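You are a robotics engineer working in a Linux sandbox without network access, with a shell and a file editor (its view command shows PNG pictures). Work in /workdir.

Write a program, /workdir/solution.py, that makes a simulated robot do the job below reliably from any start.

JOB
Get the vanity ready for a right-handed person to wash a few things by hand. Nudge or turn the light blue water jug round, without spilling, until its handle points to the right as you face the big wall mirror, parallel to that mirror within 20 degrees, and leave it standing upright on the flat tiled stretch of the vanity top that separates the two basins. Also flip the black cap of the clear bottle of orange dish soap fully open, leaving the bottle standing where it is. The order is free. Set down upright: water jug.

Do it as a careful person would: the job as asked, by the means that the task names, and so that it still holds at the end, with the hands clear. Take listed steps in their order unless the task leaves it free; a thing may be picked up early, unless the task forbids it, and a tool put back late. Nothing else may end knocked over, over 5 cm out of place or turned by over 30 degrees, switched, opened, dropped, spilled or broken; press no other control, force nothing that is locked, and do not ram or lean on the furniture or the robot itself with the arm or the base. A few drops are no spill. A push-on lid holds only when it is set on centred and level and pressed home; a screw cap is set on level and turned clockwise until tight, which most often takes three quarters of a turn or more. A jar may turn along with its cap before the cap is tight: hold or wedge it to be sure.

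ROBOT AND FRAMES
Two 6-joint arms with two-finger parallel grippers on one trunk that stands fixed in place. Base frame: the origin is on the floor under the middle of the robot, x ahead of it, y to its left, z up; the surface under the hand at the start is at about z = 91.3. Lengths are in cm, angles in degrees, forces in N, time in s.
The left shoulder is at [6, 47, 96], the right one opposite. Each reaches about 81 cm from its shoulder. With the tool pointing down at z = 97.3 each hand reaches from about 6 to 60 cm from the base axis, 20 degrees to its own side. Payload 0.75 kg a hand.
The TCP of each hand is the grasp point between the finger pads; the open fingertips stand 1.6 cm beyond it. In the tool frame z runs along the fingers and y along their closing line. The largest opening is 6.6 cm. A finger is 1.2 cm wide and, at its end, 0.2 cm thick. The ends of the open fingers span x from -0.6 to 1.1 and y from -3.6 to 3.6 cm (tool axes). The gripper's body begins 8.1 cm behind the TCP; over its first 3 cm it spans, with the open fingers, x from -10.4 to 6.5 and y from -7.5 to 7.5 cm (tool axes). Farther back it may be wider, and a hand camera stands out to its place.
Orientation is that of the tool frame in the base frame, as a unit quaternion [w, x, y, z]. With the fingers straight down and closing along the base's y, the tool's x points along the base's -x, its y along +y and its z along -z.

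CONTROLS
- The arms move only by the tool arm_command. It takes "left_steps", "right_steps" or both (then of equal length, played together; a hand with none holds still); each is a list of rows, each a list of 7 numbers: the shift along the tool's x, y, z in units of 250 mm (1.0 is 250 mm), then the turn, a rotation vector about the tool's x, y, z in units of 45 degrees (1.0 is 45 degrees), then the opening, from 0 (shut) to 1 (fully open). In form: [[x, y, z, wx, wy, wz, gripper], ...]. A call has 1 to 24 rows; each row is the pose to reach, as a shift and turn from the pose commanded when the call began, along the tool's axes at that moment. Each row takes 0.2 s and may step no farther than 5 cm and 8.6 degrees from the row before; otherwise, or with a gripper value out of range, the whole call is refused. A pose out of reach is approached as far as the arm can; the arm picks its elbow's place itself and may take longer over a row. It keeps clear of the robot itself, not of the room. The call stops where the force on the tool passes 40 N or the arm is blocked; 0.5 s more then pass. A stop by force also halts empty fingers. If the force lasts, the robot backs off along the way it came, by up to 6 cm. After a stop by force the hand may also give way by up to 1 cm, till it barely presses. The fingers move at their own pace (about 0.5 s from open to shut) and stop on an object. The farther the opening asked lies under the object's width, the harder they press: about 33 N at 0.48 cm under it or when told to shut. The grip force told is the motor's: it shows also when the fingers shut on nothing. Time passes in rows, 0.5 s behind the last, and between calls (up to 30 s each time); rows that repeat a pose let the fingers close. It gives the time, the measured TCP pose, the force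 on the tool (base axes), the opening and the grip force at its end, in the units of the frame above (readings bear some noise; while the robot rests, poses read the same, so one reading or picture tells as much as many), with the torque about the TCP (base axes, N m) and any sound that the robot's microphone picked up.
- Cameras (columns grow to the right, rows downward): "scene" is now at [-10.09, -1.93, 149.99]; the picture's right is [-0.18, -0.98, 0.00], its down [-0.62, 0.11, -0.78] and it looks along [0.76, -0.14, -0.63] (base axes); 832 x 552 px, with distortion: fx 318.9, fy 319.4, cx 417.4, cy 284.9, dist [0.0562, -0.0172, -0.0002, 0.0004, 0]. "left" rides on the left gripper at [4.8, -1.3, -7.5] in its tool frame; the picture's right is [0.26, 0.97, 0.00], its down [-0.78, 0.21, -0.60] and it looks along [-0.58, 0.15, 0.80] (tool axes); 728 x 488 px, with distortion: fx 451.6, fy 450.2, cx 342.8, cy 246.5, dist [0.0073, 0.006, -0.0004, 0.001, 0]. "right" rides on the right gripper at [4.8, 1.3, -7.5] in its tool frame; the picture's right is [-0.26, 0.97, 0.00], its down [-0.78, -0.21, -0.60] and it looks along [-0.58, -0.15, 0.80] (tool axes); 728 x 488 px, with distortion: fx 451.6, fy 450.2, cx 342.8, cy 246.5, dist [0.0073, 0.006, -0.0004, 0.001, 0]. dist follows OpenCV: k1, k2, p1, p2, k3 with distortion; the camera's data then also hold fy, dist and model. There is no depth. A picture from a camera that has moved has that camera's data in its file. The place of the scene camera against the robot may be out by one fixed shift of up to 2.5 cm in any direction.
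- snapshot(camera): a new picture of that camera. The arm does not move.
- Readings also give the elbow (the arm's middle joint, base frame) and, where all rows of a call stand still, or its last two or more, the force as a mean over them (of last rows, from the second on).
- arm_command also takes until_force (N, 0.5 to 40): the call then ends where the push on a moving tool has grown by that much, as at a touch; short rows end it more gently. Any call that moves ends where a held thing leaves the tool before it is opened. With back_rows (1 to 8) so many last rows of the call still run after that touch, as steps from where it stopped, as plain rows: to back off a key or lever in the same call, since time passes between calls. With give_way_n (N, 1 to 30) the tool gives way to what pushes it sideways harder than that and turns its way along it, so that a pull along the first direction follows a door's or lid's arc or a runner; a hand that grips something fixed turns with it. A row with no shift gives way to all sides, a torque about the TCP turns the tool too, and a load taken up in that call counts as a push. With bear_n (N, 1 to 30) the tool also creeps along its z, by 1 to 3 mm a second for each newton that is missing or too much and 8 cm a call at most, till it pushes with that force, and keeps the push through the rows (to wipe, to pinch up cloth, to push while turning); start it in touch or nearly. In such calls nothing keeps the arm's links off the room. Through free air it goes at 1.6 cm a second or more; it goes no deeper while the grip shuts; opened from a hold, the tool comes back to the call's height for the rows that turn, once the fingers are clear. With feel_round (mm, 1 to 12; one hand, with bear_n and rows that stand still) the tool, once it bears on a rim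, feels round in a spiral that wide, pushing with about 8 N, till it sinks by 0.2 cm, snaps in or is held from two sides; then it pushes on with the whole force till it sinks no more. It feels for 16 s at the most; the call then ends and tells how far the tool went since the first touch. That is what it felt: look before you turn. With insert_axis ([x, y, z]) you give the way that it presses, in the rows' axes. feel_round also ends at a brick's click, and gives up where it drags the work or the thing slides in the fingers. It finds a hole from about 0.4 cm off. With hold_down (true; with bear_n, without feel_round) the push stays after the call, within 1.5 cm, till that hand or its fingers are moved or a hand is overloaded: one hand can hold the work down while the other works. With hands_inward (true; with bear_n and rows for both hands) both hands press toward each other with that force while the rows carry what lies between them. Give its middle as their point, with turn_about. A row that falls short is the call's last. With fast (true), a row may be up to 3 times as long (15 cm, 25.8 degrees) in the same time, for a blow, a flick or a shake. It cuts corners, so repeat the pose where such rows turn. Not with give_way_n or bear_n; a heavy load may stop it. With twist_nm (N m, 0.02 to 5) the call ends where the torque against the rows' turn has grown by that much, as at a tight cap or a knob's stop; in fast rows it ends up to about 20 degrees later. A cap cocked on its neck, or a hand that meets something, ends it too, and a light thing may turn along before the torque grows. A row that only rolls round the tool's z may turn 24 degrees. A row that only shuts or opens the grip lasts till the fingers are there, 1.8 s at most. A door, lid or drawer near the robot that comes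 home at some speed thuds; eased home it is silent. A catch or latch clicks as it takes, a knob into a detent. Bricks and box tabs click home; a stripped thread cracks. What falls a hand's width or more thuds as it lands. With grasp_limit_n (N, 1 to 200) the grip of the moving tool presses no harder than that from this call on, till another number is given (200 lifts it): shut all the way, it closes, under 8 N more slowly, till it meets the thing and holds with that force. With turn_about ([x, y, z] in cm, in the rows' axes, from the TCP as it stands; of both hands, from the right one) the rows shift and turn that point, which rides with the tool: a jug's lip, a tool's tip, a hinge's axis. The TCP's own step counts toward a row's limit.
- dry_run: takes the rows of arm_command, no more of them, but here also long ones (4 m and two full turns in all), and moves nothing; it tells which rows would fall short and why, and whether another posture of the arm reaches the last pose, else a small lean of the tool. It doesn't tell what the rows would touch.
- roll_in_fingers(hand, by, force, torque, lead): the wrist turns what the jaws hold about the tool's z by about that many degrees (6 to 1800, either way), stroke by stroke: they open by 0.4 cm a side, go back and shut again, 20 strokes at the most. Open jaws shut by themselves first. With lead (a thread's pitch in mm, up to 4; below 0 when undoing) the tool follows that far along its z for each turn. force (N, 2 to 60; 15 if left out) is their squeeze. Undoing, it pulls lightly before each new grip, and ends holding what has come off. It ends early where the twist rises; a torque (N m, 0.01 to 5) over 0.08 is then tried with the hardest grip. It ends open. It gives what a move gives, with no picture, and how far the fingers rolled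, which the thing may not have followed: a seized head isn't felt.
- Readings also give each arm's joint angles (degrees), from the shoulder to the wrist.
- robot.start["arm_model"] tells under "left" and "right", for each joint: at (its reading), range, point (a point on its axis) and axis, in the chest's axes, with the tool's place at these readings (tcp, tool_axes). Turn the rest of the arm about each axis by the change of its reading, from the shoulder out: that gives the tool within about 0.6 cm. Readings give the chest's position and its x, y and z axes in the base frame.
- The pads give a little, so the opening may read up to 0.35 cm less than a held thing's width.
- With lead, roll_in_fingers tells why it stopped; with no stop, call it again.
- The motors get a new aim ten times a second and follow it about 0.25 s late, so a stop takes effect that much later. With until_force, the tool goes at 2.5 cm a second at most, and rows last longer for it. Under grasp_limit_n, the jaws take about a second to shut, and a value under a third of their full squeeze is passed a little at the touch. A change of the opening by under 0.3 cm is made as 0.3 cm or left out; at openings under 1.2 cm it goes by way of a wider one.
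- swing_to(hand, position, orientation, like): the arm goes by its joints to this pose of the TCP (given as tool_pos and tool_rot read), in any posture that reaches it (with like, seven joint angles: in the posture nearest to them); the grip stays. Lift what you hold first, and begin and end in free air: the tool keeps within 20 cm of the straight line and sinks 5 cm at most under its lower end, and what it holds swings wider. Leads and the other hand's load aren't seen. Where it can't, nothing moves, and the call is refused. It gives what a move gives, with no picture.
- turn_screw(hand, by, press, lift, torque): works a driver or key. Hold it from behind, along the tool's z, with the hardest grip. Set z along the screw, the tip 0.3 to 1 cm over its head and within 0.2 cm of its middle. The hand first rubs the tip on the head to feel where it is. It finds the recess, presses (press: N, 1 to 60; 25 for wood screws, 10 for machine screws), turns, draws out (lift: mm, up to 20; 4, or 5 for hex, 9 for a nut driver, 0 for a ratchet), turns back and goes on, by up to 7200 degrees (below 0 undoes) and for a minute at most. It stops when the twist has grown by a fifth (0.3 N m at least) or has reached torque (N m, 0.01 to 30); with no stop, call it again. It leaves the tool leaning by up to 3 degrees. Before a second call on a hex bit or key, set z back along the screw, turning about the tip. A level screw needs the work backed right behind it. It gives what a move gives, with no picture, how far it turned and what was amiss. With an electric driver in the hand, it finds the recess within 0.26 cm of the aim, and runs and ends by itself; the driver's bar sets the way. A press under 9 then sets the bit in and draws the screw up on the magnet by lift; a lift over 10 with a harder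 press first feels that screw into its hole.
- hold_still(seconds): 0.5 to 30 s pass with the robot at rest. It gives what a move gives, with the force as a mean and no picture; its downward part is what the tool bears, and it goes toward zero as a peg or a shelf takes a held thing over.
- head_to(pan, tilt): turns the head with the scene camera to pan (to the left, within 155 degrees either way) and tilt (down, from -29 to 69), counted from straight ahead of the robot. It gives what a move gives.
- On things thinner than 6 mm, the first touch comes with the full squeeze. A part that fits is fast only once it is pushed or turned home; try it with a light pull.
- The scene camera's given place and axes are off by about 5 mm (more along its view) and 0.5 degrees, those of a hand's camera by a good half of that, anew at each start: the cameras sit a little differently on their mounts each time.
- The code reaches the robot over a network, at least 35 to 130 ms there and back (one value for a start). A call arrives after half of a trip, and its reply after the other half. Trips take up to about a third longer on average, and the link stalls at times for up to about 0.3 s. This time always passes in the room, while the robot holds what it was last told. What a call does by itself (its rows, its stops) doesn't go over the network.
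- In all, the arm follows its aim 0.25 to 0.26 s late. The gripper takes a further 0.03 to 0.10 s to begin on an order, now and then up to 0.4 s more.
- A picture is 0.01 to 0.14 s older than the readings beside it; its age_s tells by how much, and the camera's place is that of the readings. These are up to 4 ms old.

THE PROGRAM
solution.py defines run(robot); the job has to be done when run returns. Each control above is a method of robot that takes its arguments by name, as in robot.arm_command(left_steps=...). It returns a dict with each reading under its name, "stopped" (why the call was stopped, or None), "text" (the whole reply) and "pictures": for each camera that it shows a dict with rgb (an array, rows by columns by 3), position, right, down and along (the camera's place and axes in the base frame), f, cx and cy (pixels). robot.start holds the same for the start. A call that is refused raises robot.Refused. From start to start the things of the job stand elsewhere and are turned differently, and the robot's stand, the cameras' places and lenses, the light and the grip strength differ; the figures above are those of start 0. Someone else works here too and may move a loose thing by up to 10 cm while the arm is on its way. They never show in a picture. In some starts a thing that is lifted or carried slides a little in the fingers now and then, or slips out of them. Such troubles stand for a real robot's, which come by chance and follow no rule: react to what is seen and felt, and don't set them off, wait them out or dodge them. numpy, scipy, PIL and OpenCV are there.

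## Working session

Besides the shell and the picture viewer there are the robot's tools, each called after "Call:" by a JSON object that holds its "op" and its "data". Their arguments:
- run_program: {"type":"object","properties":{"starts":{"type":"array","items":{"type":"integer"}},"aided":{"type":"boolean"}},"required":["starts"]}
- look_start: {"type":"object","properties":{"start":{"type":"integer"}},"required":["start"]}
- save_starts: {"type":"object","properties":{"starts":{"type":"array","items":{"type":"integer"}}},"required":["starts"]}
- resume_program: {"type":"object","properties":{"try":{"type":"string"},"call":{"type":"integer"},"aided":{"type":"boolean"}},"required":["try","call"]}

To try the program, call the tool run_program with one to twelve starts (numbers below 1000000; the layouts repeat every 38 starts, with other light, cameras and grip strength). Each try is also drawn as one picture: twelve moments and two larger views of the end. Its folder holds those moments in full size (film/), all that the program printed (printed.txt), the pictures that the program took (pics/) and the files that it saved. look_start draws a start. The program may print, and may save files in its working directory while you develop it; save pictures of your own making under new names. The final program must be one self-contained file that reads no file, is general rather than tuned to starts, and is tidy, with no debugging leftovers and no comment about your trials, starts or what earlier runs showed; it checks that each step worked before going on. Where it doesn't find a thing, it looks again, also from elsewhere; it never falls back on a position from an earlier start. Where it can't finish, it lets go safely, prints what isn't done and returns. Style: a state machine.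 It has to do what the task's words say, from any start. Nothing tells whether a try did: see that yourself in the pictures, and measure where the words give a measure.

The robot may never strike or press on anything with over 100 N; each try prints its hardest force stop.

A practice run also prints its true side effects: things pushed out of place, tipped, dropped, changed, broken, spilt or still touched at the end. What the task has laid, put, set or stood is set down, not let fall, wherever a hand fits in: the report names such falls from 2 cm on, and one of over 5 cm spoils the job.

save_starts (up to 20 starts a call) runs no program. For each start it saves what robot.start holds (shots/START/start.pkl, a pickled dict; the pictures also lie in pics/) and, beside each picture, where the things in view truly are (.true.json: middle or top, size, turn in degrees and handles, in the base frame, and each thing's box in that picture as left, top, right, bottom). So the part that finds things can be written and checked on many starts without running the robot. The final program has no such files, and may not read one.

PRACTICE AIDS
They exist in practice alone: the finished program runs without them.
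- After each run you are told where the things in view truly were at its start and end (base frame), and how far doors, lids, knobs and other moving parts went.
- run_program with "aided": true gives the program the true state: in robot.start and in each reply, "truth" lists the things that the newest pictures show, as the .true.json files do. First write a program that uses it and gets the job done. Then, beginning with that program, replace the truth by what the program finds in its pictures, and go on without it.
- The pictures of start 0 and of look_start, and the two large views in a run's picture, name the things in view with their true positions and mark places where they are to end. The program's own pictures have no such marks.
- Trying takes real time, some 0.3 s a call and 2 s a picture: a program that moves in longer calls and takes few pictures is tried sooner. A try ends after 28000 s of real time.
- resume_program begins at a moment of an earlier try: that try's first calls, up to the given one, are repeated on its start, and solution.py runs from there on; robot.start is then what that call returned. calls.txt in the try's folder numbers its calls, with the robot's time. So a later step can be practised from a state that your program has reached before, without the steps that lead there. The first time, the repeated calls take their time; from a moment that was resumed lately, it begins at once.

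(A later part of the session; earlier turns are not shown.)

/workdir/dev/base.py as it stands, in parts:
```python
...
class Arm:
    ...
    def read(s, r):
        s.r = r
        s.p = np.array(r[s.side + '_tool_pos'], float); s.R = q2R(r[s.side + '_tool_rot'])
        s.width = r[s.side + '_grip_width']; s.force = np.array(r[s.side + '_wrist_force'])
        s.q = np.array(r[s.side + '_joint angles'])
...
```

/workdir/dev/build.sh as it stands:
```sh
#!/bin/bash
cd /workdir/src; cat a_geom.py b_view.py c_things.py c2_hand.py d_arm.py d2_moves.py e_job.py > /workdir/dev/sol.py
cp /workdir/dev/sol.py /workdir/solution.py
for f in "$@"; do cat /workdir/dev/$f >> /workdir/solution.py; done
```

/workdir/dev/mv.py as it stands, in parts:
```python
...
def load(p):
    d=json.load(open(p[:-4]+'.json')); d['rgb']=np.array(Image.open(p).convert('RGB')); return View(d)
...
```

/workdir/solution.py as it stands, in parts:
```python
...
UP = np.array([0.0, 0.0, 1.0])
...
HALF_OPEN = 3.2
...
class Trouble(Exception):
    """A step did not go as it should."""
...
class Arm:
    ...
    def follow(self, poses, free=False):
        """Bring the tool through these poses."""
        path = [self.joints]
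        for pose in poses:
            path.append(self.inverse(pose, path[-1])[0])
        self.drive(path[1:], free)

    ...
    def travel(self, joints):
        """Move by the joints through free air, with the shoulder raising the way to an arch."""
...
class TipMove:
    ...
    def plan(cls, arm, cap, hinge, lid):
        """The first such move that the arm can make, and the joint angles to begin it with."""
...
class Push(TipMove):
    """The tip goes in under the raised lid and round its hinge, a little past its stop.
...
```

```bash
cd /workdir; cp solution.py dev/final_v1.py; cat > dev/x7.py <<'E'


_Job = Job


class Job(_Job):
    hits = None

    def once(self, key):
        self.hits = self.hits or set()
        new = key not in self.hits
        self.hits.add(key)
        return new

    def search(self, find, name):
        view, place = _Job.search(self, find, name)
        if self.once(name) and 'upright' not in name:
            k = int(self.robot.start['pictures']['scene']['f'] * 10) % 3
            d = ([[-6, 7, 0], [8, -5, 0], [0, -9, 0]] if 'jug' in name else [[-7, -6, 0], [0, 8, 0], [6, -6, 0]])[k]
            print('inject', name, d)
            place = place + d
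        return view, place

    def turn_jug(self):
        if self.once('turn'):
            poses = self.stroke.poses(self.rim - 0.8 * UP)
            self.left.follow(poses[:len(poses) // 2])
            raise Trouble('injected stop')
        return _Job.turn_jug(self)

    def push_lid(self):
        if self.once('push'):
            move, joints = Push.plan(self.right, self.cap, self.hinge, self.lid)
            self.right.opening = HALF_OPEN
            self.right.travel(joints)
            raise Trouble('injected loss of the cap')
        return _Job.push_lid(self)
E
bash dev/build.sh x7.py; python3 -c "import ast;ast.parse(open('solution.py').read())"
```

```text
(no output)
```

Call:
{"op": "run_program", "data": {"starts": [3001,3044,3087,3130], "aided": true}}

```text
start 3001: the program ran to its end; ended at 238 s after 89 calls; force stops 0; side effects: none; picture: runs/037_start3001/film.png
truly, at the start (base frame, cm): water jug middle [57.8, 24.0, 98.3], turned 76.0 degrees; dish soap bottle lid middle [62.7, -26.2, 110.7], turned to -0.0 degrees (shut 0.0, open 150.0); grey cleaning cloth middle [37.9, 38.7, 92.6], its own corners [[27.5, 30.3, 86.7], [52.0, 33.9, 93.3], [51.7, 41.8, 89.5], [26.3, 46.4, 87.4]], 36% lying open; dish soap bottle middle [62.8, -26.2, 100.8], turned -62.0 degrees; window side drain stopper middle [53.5, 56.5, 80.1], slid to 0.0 (shut 0.0, open 0.8); doorway side drain stopper middle [53.5, -58.0, 80.1], slid to 0.0 (shut 0.0, open 0.8)
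truly, at the end (base frame, cm): water jug middle [43.4, 15.3, 98.3], turned -78.0 degrees; vanity top top [57.0, -1.0, 91.3], turned 0.0 degrees; dish soap bottle lid middle [65.0, -25.0, 110.8], turned to 150.0 degrees (shut 0.0, open 150.0); grey cleaning cloth middle [37.9, 38.7, 92.6], its own corners [[27.5, 30.3, 86.7], [52.0, 33.9, 93.3], [51.7, 41.8, 89.5], [26.3, 46.4, 87.4]], 36% lying open; dish soap bottle middle [62.8, -26.2, 100.8], turned -62.0 degrees; window side drain stopper middle [53.5, 56.5, 80.1], slid to 0.0 (shut 0.0, open 0.8); doorway side drain stopper middle [53.5, -58.0, 80.1], slid to 0.0 (shut 0.0, open 0.8)
truly, parts that move: dish soap bottle lid turns from 0 (shut) to 150 (open) degrees: -0 at the start, -0 to 150 on the way, 150 at the end; window side drain stopper slides from 0 (shut) to 8 (open) mm: 0 at the start, 0 to 0 on the way, 0 at the end; doorway side drain stopper slides from 0 (shut) to 8 (open) mm: 0 at the start, 0 to 0 on the way, 0 at the end; window side cold tap turns from 0 (shut) to 80 (open) degrees: 0 at the start, 0 to 0 on the way, 0 at the end; window side drain lift rod slides from 0 (shut) to 24 (open) mm: -0 at the start, -0 to -0 on the way, -0 at the end; doorway side hot tap turns from 0 (shut) to 80 (open) degrees: 0 at the start, 0 to 0 on the way, 0 at the end; doorway side cold tap turns from 0 (shut) to 80 (open) degrees: 0 at the start, 0 to 0 on the way, 0 at the end
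inject the jug [8, -5, 0]
The handle is -170 degrees off, with 10 cm of room round the jug
TURN_JUG: injected stop
The handle is -158 degrees off, with 12 cm of room round the jug
The handle is -12 degrees off, with 12 cm of room round the jug
The handle is -10 degrees off, with 10 cm of room round the jug
inject the bottle [0, 8, 0]
FIND_BOTTLE: the cap is not where it was
The lid stands at 62 degrees
PUSH_LID: injected loss of the cap
The lid stands at 62 degrees
The lid stands at 152 degrees
Done: turning the jug
Done: opening the cap

start 3044: the program ran to its end; ended at 192 s after 76 calls; force stops 0; side effects: none; picture: runs/037_start3044/film.png
truly, at the start (base frame, cm): water jug middle [32.3, 19.6, 98.3], turned -138.0 degrees; dish soap bottle lid middle [57.7, -31.2, 110.7], turned to -0.0 degrees (shut 0.0, open 150.0); grey cleaning cloth middle [32.9, 33.7, 92.6], its own corners [[22.5, 25.3, 86.7], [47.0, 28.9, 93.3], [46.7, 36.8, 89.5], [21.3, 41.4, 87.4]], 36% lying open; dish soap bottle middle [57.8, -31.2, 100.8], turned -62.0 degrees; window side drain stopper middle [48.5, 51.5, 80.1], slid to 0.0 (shut 0.0, open 0.8); doorway side drain stopper middle [48.5, -63.0, 80.1], slid to 0.0 (shut 0.0, open 0.8); window side cold tap middle [68.8, 42.4, 95.9], turned to 0.0 degrees (shut 0.0, open 80.0); doorway side hot tap middle [68.8, -52.1, 95.9], turned to 0.0 degrees (shut 0.0, open 80.0); orange cleaning cloth middle [42.7, -10.1, 94.5], its own corners [[39.4, -23.4, 91.6], [54.2, -11.1, 91.6], [48.4, -1.1, 91.6], [29.4, -5.0, 91.6]], 57% lying open
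truly, at the end (base frame, cm): water jug middle [39.5, 11.2, 98.3], turned -88.0 degrees; vanity top top [52.0, -6.0, 91.3], turned 0.0 degrees; dish soap bottle lid middle [60.0, -30.0, 110.8], turned to 150.0 degrees (shut 0.0, open 150.0); grey cleaning cloth middle [32.9, 33.7, 92.6], its own corners [[22.5, 25.3, 86.7], [47.0, 28.9, 93.3], [46.7, 36.8, 89.5], [21.3, 41.4, 87.4]], 36% lying open; dish soap bottle middle [57.8, -31.2, 100.8], turned -62.0 degrees; window side drain stopper middle [48.5, 51.5, 80.1], slid to 0.0 (shut 0.0, open 0.8); window side cold tap middle [68.8, 42.4, 95.9], turned to 0.0 degrees (shut 0.0, open 80.0); doorway side drain stopper middle [48.5, -63.0, 80.1], slid to 0.0 (shut 0.0, open 0.8); doorway side hot tap middle [68.8, -52.1, 95.9], turned to 0.0 degrees (shut 0.0, open 80.0); orange cleaning cloth middle [42.7, -10.1, 94.5], its own corners [[39.4, -23.4, 91.6], [54.2, -11.1, 91.6], [48.4, -1.1, 91.6], [29.4, -5.0, 91.6]], 57% lying open
truly, parts that move: dish soap bottle lid turns from 0 (shut) to 150 (open) degrees: -0 at the start, -0 to 150 on the way, 150 at the end; window side drain stopper slides from 0 (shut) to 8 (open) mm: 0 at the start, 0 to 0 on the way, 0 at the end; doorway side drain stopper slides from 0 (shut) to 8 (open) mm: 0 at the start, 0 to 0 on the way, 0 at the end; window side cold tap turns from 0 (shut) to 80 (open) degrees: 0 at the start, 0 to 0 on the way, 0 at the end; doorway side hot tap turns from 0 (shut) to 80 (open) degrees: 0 at the start, 0 to 0 on the way, 0 at the end; doorway side drain lift rod slides from 0 (shut) to 24 (open) mm: -0 at the start, -0 to -0 on the way, -0 at the end; doorway side cold tap turns from 0 (shut) to 80 (open) degrees: 0 at the start, 0 to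 0 on the way, 0 at the end
inject the jug [-6, 7, 0]
The handle is 48 degrees off, with 7 cm of room round the jug
TURN_JUG: injected stop
The handle is 44 degrees off, with 10 cm of room round the jug
The handle is -2 degrees off, with 10 cm of room round the jug
inject the bottle [-7, -6, 0]
The lid stands at 111 degrees
PUSH_LID: injected loss of the cap
The lid stands at 116 degrees
The lid stands at 156 degrees
Done: turning the jug
Done: opening the cap

start 3087: the program ran to its end; ended at 227 s after 86 calls; force stops 0; side effects: none; picture: runs/037_start3087/film.png
truly, at the start (base frame, cm): water jug middle [36.9, 17.6, 98.3], turned -36.0 degrees; dish soap bottle lid middle [57.7, -31.2, 110.7], turned to -0.0 degrees (shut 0.0, open 150.0); grey cleaning cloth middle [32.9, 33.7, 92.6], its own corners [[22.5, 25.3, 86.7], [47.0, 28.9, 93.3], [46.7, 36.8, 89.5], [21.3, 41.4, 87.4]], 36% lying open; dish soap bottle middle [57.8, -31.2, 100.8], turned -62.0 degrees; window side drain stopper middle [48.5, 51.5, 80.1], slid to 0.0 (shut 0.0, open 0.8); doorway side drain stopper middle [48.5, -63.0, 80.1], slid to 0.0 (shut 0.0, open 0.8); window side cold tap middle [68.8, 42.4, 95.9], turned to 0.0 degrees (shut 0.0, open 80.0); doorway side hot tap middle [68.8, -52.1, 95.9], turned to 0.0 degrees (shut 0.0, open 80.0); orange cleaning cloth middle [42.7, -10.1, 94.5], its own corners [[39.4, -23.4, 91.6], [54.2, -11.1, 91.6], [48.4, -1.1, 91.6], [29.4, -5.0, 91.6]], 57% lying open
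truly, at the end (base frame, cm): water jug middle [42.5, 9.3, 98.3], turned -91.0 degrees; vanity top top [52.0, -6.0, 91.3], turned 0.0 degrees; dish soap bottle lid middle [60.0, -30.0, 110.8], turned to 150.0 degrees (shut 0.0, open 150.0); grey cleaning cloth middle [32.9, 33.7, 92.6], its own corners [[22.5, 25.3, 86.7], [47.0, 28.9, 93.3], [46.7, 36.8, 89.5], [21.3, 41.4, 87.4]], 36% lying open; dish soap bottle middle [57.8, -31.2, 100.8], turned -62.0 degrees; window side drain stopper middle [48.5, 51.5, 80.1], slid to 0.0 (shut 0.0, open 0.8); window side cold tap middle [68.8, 42.4, 95.9], turned to 0.0 degrees (shut 0.0, open 80.0); doorway side drain stopper middle [48.5, -63.0, 80.1], slid to 0.0 (shut 0.0, open 0.8); orange cleaning cloth middle [42.7, -10.1, 94.5], its own corners [[39.4, -23.4, 91.6], [54.2, -11.1, 91.6], [48.4, -1.1, 91.6], [29.4, -5.0, 91.6]], 57% lying open; doorway side hot tap middle [68.8, -52.1, 95.9], turned to 0.0 degrees (shut 0.0, open 80.0)
truly, parts that move: dish soap bottle lid turns from 0 (shut) to 150 (open) degrees: -0 at the start, -0 to 150 on the way, 150 at the end; window side drain stopper slides from 0 (shut) to 8 (open) mm: 0 at the start, 0 to 0 on the way, 0 at the end; doorway side drain stopper slides from 0 (shut) to 8 (open) mm: 0 at the start, 0 to 0 on the way, 0 at the end; window side cold tap turns from 0 (shut) to 80 (open) degrees: 0 at the start, 0 to 0 on the way, 0 at the end; doorway side hot tap turns from 0 (shut) to 80 (open) degrees: 0 at the start, 0 to 0 on the way, 0 at the end; doorway side drain lift rod slides from 0 (shut) to 24 (open) mm: -0 at the start, -0 to -0 on the way, -0 at the end
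inject the jug [-6, 7, 0]
The handle is -52 degrees off, with 8 cm of room round the jug
TURN_JUG: injected stop
The handle is -46 degrees off, with 10 cm of room round the jug
The handle is -12 degrees off, with 10 cm of room round the jug
The handle is 2 degrees off, with 12 cm of room round the jug
inject the bottle [-7, -6, 0]
The lid stands at 96 degrees
PUSH_LID: injected loss of the cap
The lid stands at 96 degrees
The lid stands at 154 degrees
Done: turning the jug
Done: opening the cap

start 3130: the program ran to its end; ended at 209 s after 76 calls; force stops 0; side effects: none; picture: runs/037_start3130/film.png
truly, at the start (base frame, cm): water jug middle [36.3, 10.1, 98.3], turned 135.0 degrees; dish soap bottle lid middle [62.7, -36.2, 110.7], turned to -0.0 degrees (shut 0.0, open 150.0); grey cleaning cloth middle [37.9, 28.7, 92.6], its own corners [[27.5, 20.3, 86.7], [52.0, 23.9, 93.3], [51.7, 31.8, 89.5], [26.3, 36.4, 87.4]], 36% lying open; dish soap bottle middle [62.8, -36.2, 100.8], turned -62.0 degrees; orange cleaning cloth middle [47.7, -15.1, 94.5], its own corners [[44.4, -28.4, 91.6], [59.2, -16.1, 91.6], [53.4, -6.1, 91.6], [34.4, -10.0, 91.6]], 57% lying open; window side drain stopper middle [53.5, 46.5, 80.1], slid to 0.0 (shut 0.0, open 0.8)
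truly, at the end (base frame, cm): water jug middle [43.5, 6.3, 98.3], turned -92.0 degrees; vanity top top [57.0, -11.0, 91.3], turned 0.0 degrees; dish soap bottle lid middle [65.0, -35.0, 110.8], turned to 150.0 degrees (shut 0.0, open 150.0); grey cleaning cloth middle [37.9, 28.7, 92.6], its own corners [[27.5, 20.3, 86.7], [52.0, 23.9, 93.3], [51.7, 31.8, 89.5], [26.3, 36.4, 87.4]], 36% lying open; dish soap bottle middle [62.8, -36.2, 100.8], turned -62.0 degrees; orange cleaning cloth middle [47.7, -15.1, 94.5], its own corners [[44.4, -28.4, 91.6], [59.2, -16.1, 91.6], [53.4, -6.1, 91.6], [34.4, -10.0, 91.6]], 57% lying open; window side drain stopper middle [53.5, 46.5, 80.1], slid to 0.0 (shut 0.0, open 0.8)
truly, parts that move: dish soap bottle lid turns from 0 (shut) to 150 (open) degrees: -0 at the start, -0 to 150 on the way, 150 at the end; window side drain stopper slides from 0 (shut) to 8 (open) mm: 0 at the start, 0 to 0 on the way, 0 at the end; window side cold tap turns from 0 (shut) to 80 (open) degrees: 0 at the start, 0 to 0 on the way, 0 at the end; doorway side hot tap turns from 0 (shut) to 80 (open) degrees: 0 at the start, 0 to 0 on the way, 0 at the end; doorway side drain lift rod slides from 0 (shut) to 24 (open) mm: -0 at the start, -0 to -0 on the way, -0 at the end; doorway side drain stopper slides from 0 (shut) to 8 (open) mm: 0 at the start, 0 to 0 on the way, 0 at the end; doorway side cold tap turns from 0 (shut) to 80 (open) degrees: 0 at the start, 0 to 0 on the way, 0 at the end
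inject the jug [-6, 7, 0]
The handle is 136 degrees off, with 8 cm of room round the jug
TURN_JUG: injected stop
The handle is 94 degrees off, with 12 cm of room round the jug
The handle is 4 degrees off, with 10 cm of room round the jug
inject the bottle [-7, -6, 0]
The lid stands at 58 degrees
PUSH_LID: injected loss of the cap
The lid stands at 58 degrees
The lid stands at 154 degrees
Done: turning the jug
Done: opening the cap
```

```bash
cd /workdir; bash dev/build.sh; cmp solution.py dev/final_v1.py && cmp solution.py runs/036_start2468/solution.py && echo same; grep -nE "inject|truth|open\(|pickle|\.load|imwrite|TODO" solution.py; wc -l solution.py; python3 - <<'E'
import json
for n in range(38):
    T={t['name']:t for t in json.load(open(f'shots/{n}/pics/000_scene.true.json'))['things']}
    j=T['water jug']; b=T['dish soap bottle']
    print(n,j['centre'][:2],j['yaw'],b['centre'][:2],end=' | ')
E
echo; python3 -c "
done=[1175,1182,1225,1264,1308,1367,2017,2057,2097,2137,2177,2219,2259,2301,2345,2386,2427,2468]
L=sorted({s%38 for s in done}); print(L); print([n for n in range(38) if n not in L])"
```

```text
same
1045 solution.py
0 [43.4, 22.8] 104.0 [57.8, -26.2] | 1 [47.8, 15.9] -160.0 [62.8, -31.2] | 2 [40.0, 10.9] 171.0 [57.8, -31.2] | 3 [32.4, 16.3] -13.0 [57.8, -26.2] | 4 [32.3, 19.6] -138.0 [57.8, -31.2] | 5 [31.5, 19.7] 62.0 [57.8, -26.2] | 6 [46.6, 17.8] 116.0 [57.8, -31.2] | 7 [43.3, 17.8] -145.0 [57.8, -26.2] | 8 [34.9, 9.7] -25.0 [57.8, -31.2] | 9 [36.9, 17.6] -36.0 [57.8, -31.2] | 10 [49.9, 24.5] 145.0 [57.8, -26.2] | 11 [38.6, 8.9] 19.0 [62.8, -31.2] | 12 [45.0, 15.3] 19.0 [62.8, -26.2] | 13 [51.8, 24.2] -4.0 [57.8, -26.2] | 14 [36.3, 10.1] 135.0 [62.8, -36.2] | 15 [49.0, 11.6] -49.0 [57.8, -31.2] | 16 [52.2, 19.4] 89.0 [57.8, -31.2] | 17 [40.5, 12.9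] -22.0 [57.8, -26.2] | 18 [33.4, 8.9] 25.0 [57.8, -31.2] | 19 [52.6, 18.1] -138.0 [62.8, -31.2] | 20 [35.4, 13.4] 85.0 [57.8, -31.2] | 21 [48.9, 15.2] 129.0 [62.8, -26.2] | 22 [41.7, 16.7] 92.0 [62.8, -31.2] | 23 [35.2, 21.4] -22.0 [57.8, -21.2] | 24 [31.1, 10.6] 11.0 [57.8, -36.2] | 25 [33.7, 13.1] -130.0 [57.8, -31.2] | 26 [45.1, 11.1] 87.0 [62.8, -31.2] | 27 [51.9, 14.9] 57.0 [57.8, -31.2] | 28 [46.4, 20.6] -176.0 [57.8, -21.2] | 29 [35.1, 23.8] 29.0 [57.8, -26.2] | 30 [52.3, 16.8] 135.0 [57.8, -26.2] | 31 [49.3, 12.4] 170.0 [57.8, -31.2] | 32 [51.2, 11.0] 126.0 [57.8, -31.2] | 33 [47.8, 7.5] -5.0 [57.8, -31.2] | 34 [39.4, 18.7] -34.0 [57.8, -31.2] | 35 [54.4, 16.2] 2.0 [57.8, -36.2] | 36 [49.5, 17.9] 163.0 [57.8, -31.2] | 37 [57.8, 24.0] 76.0 [62.8, -26.2] | 
[3, 4, 5, 7, 9, 10, 11, 15, 16, 17, 21, 27, 30, 33, 35, 36, 37]
[0, 1, 2, 6, 8, 12, 13, 14, 18, 19, 20, 22, 23, 24, 25, 26, 28, 29, 31, 32, 34]
```

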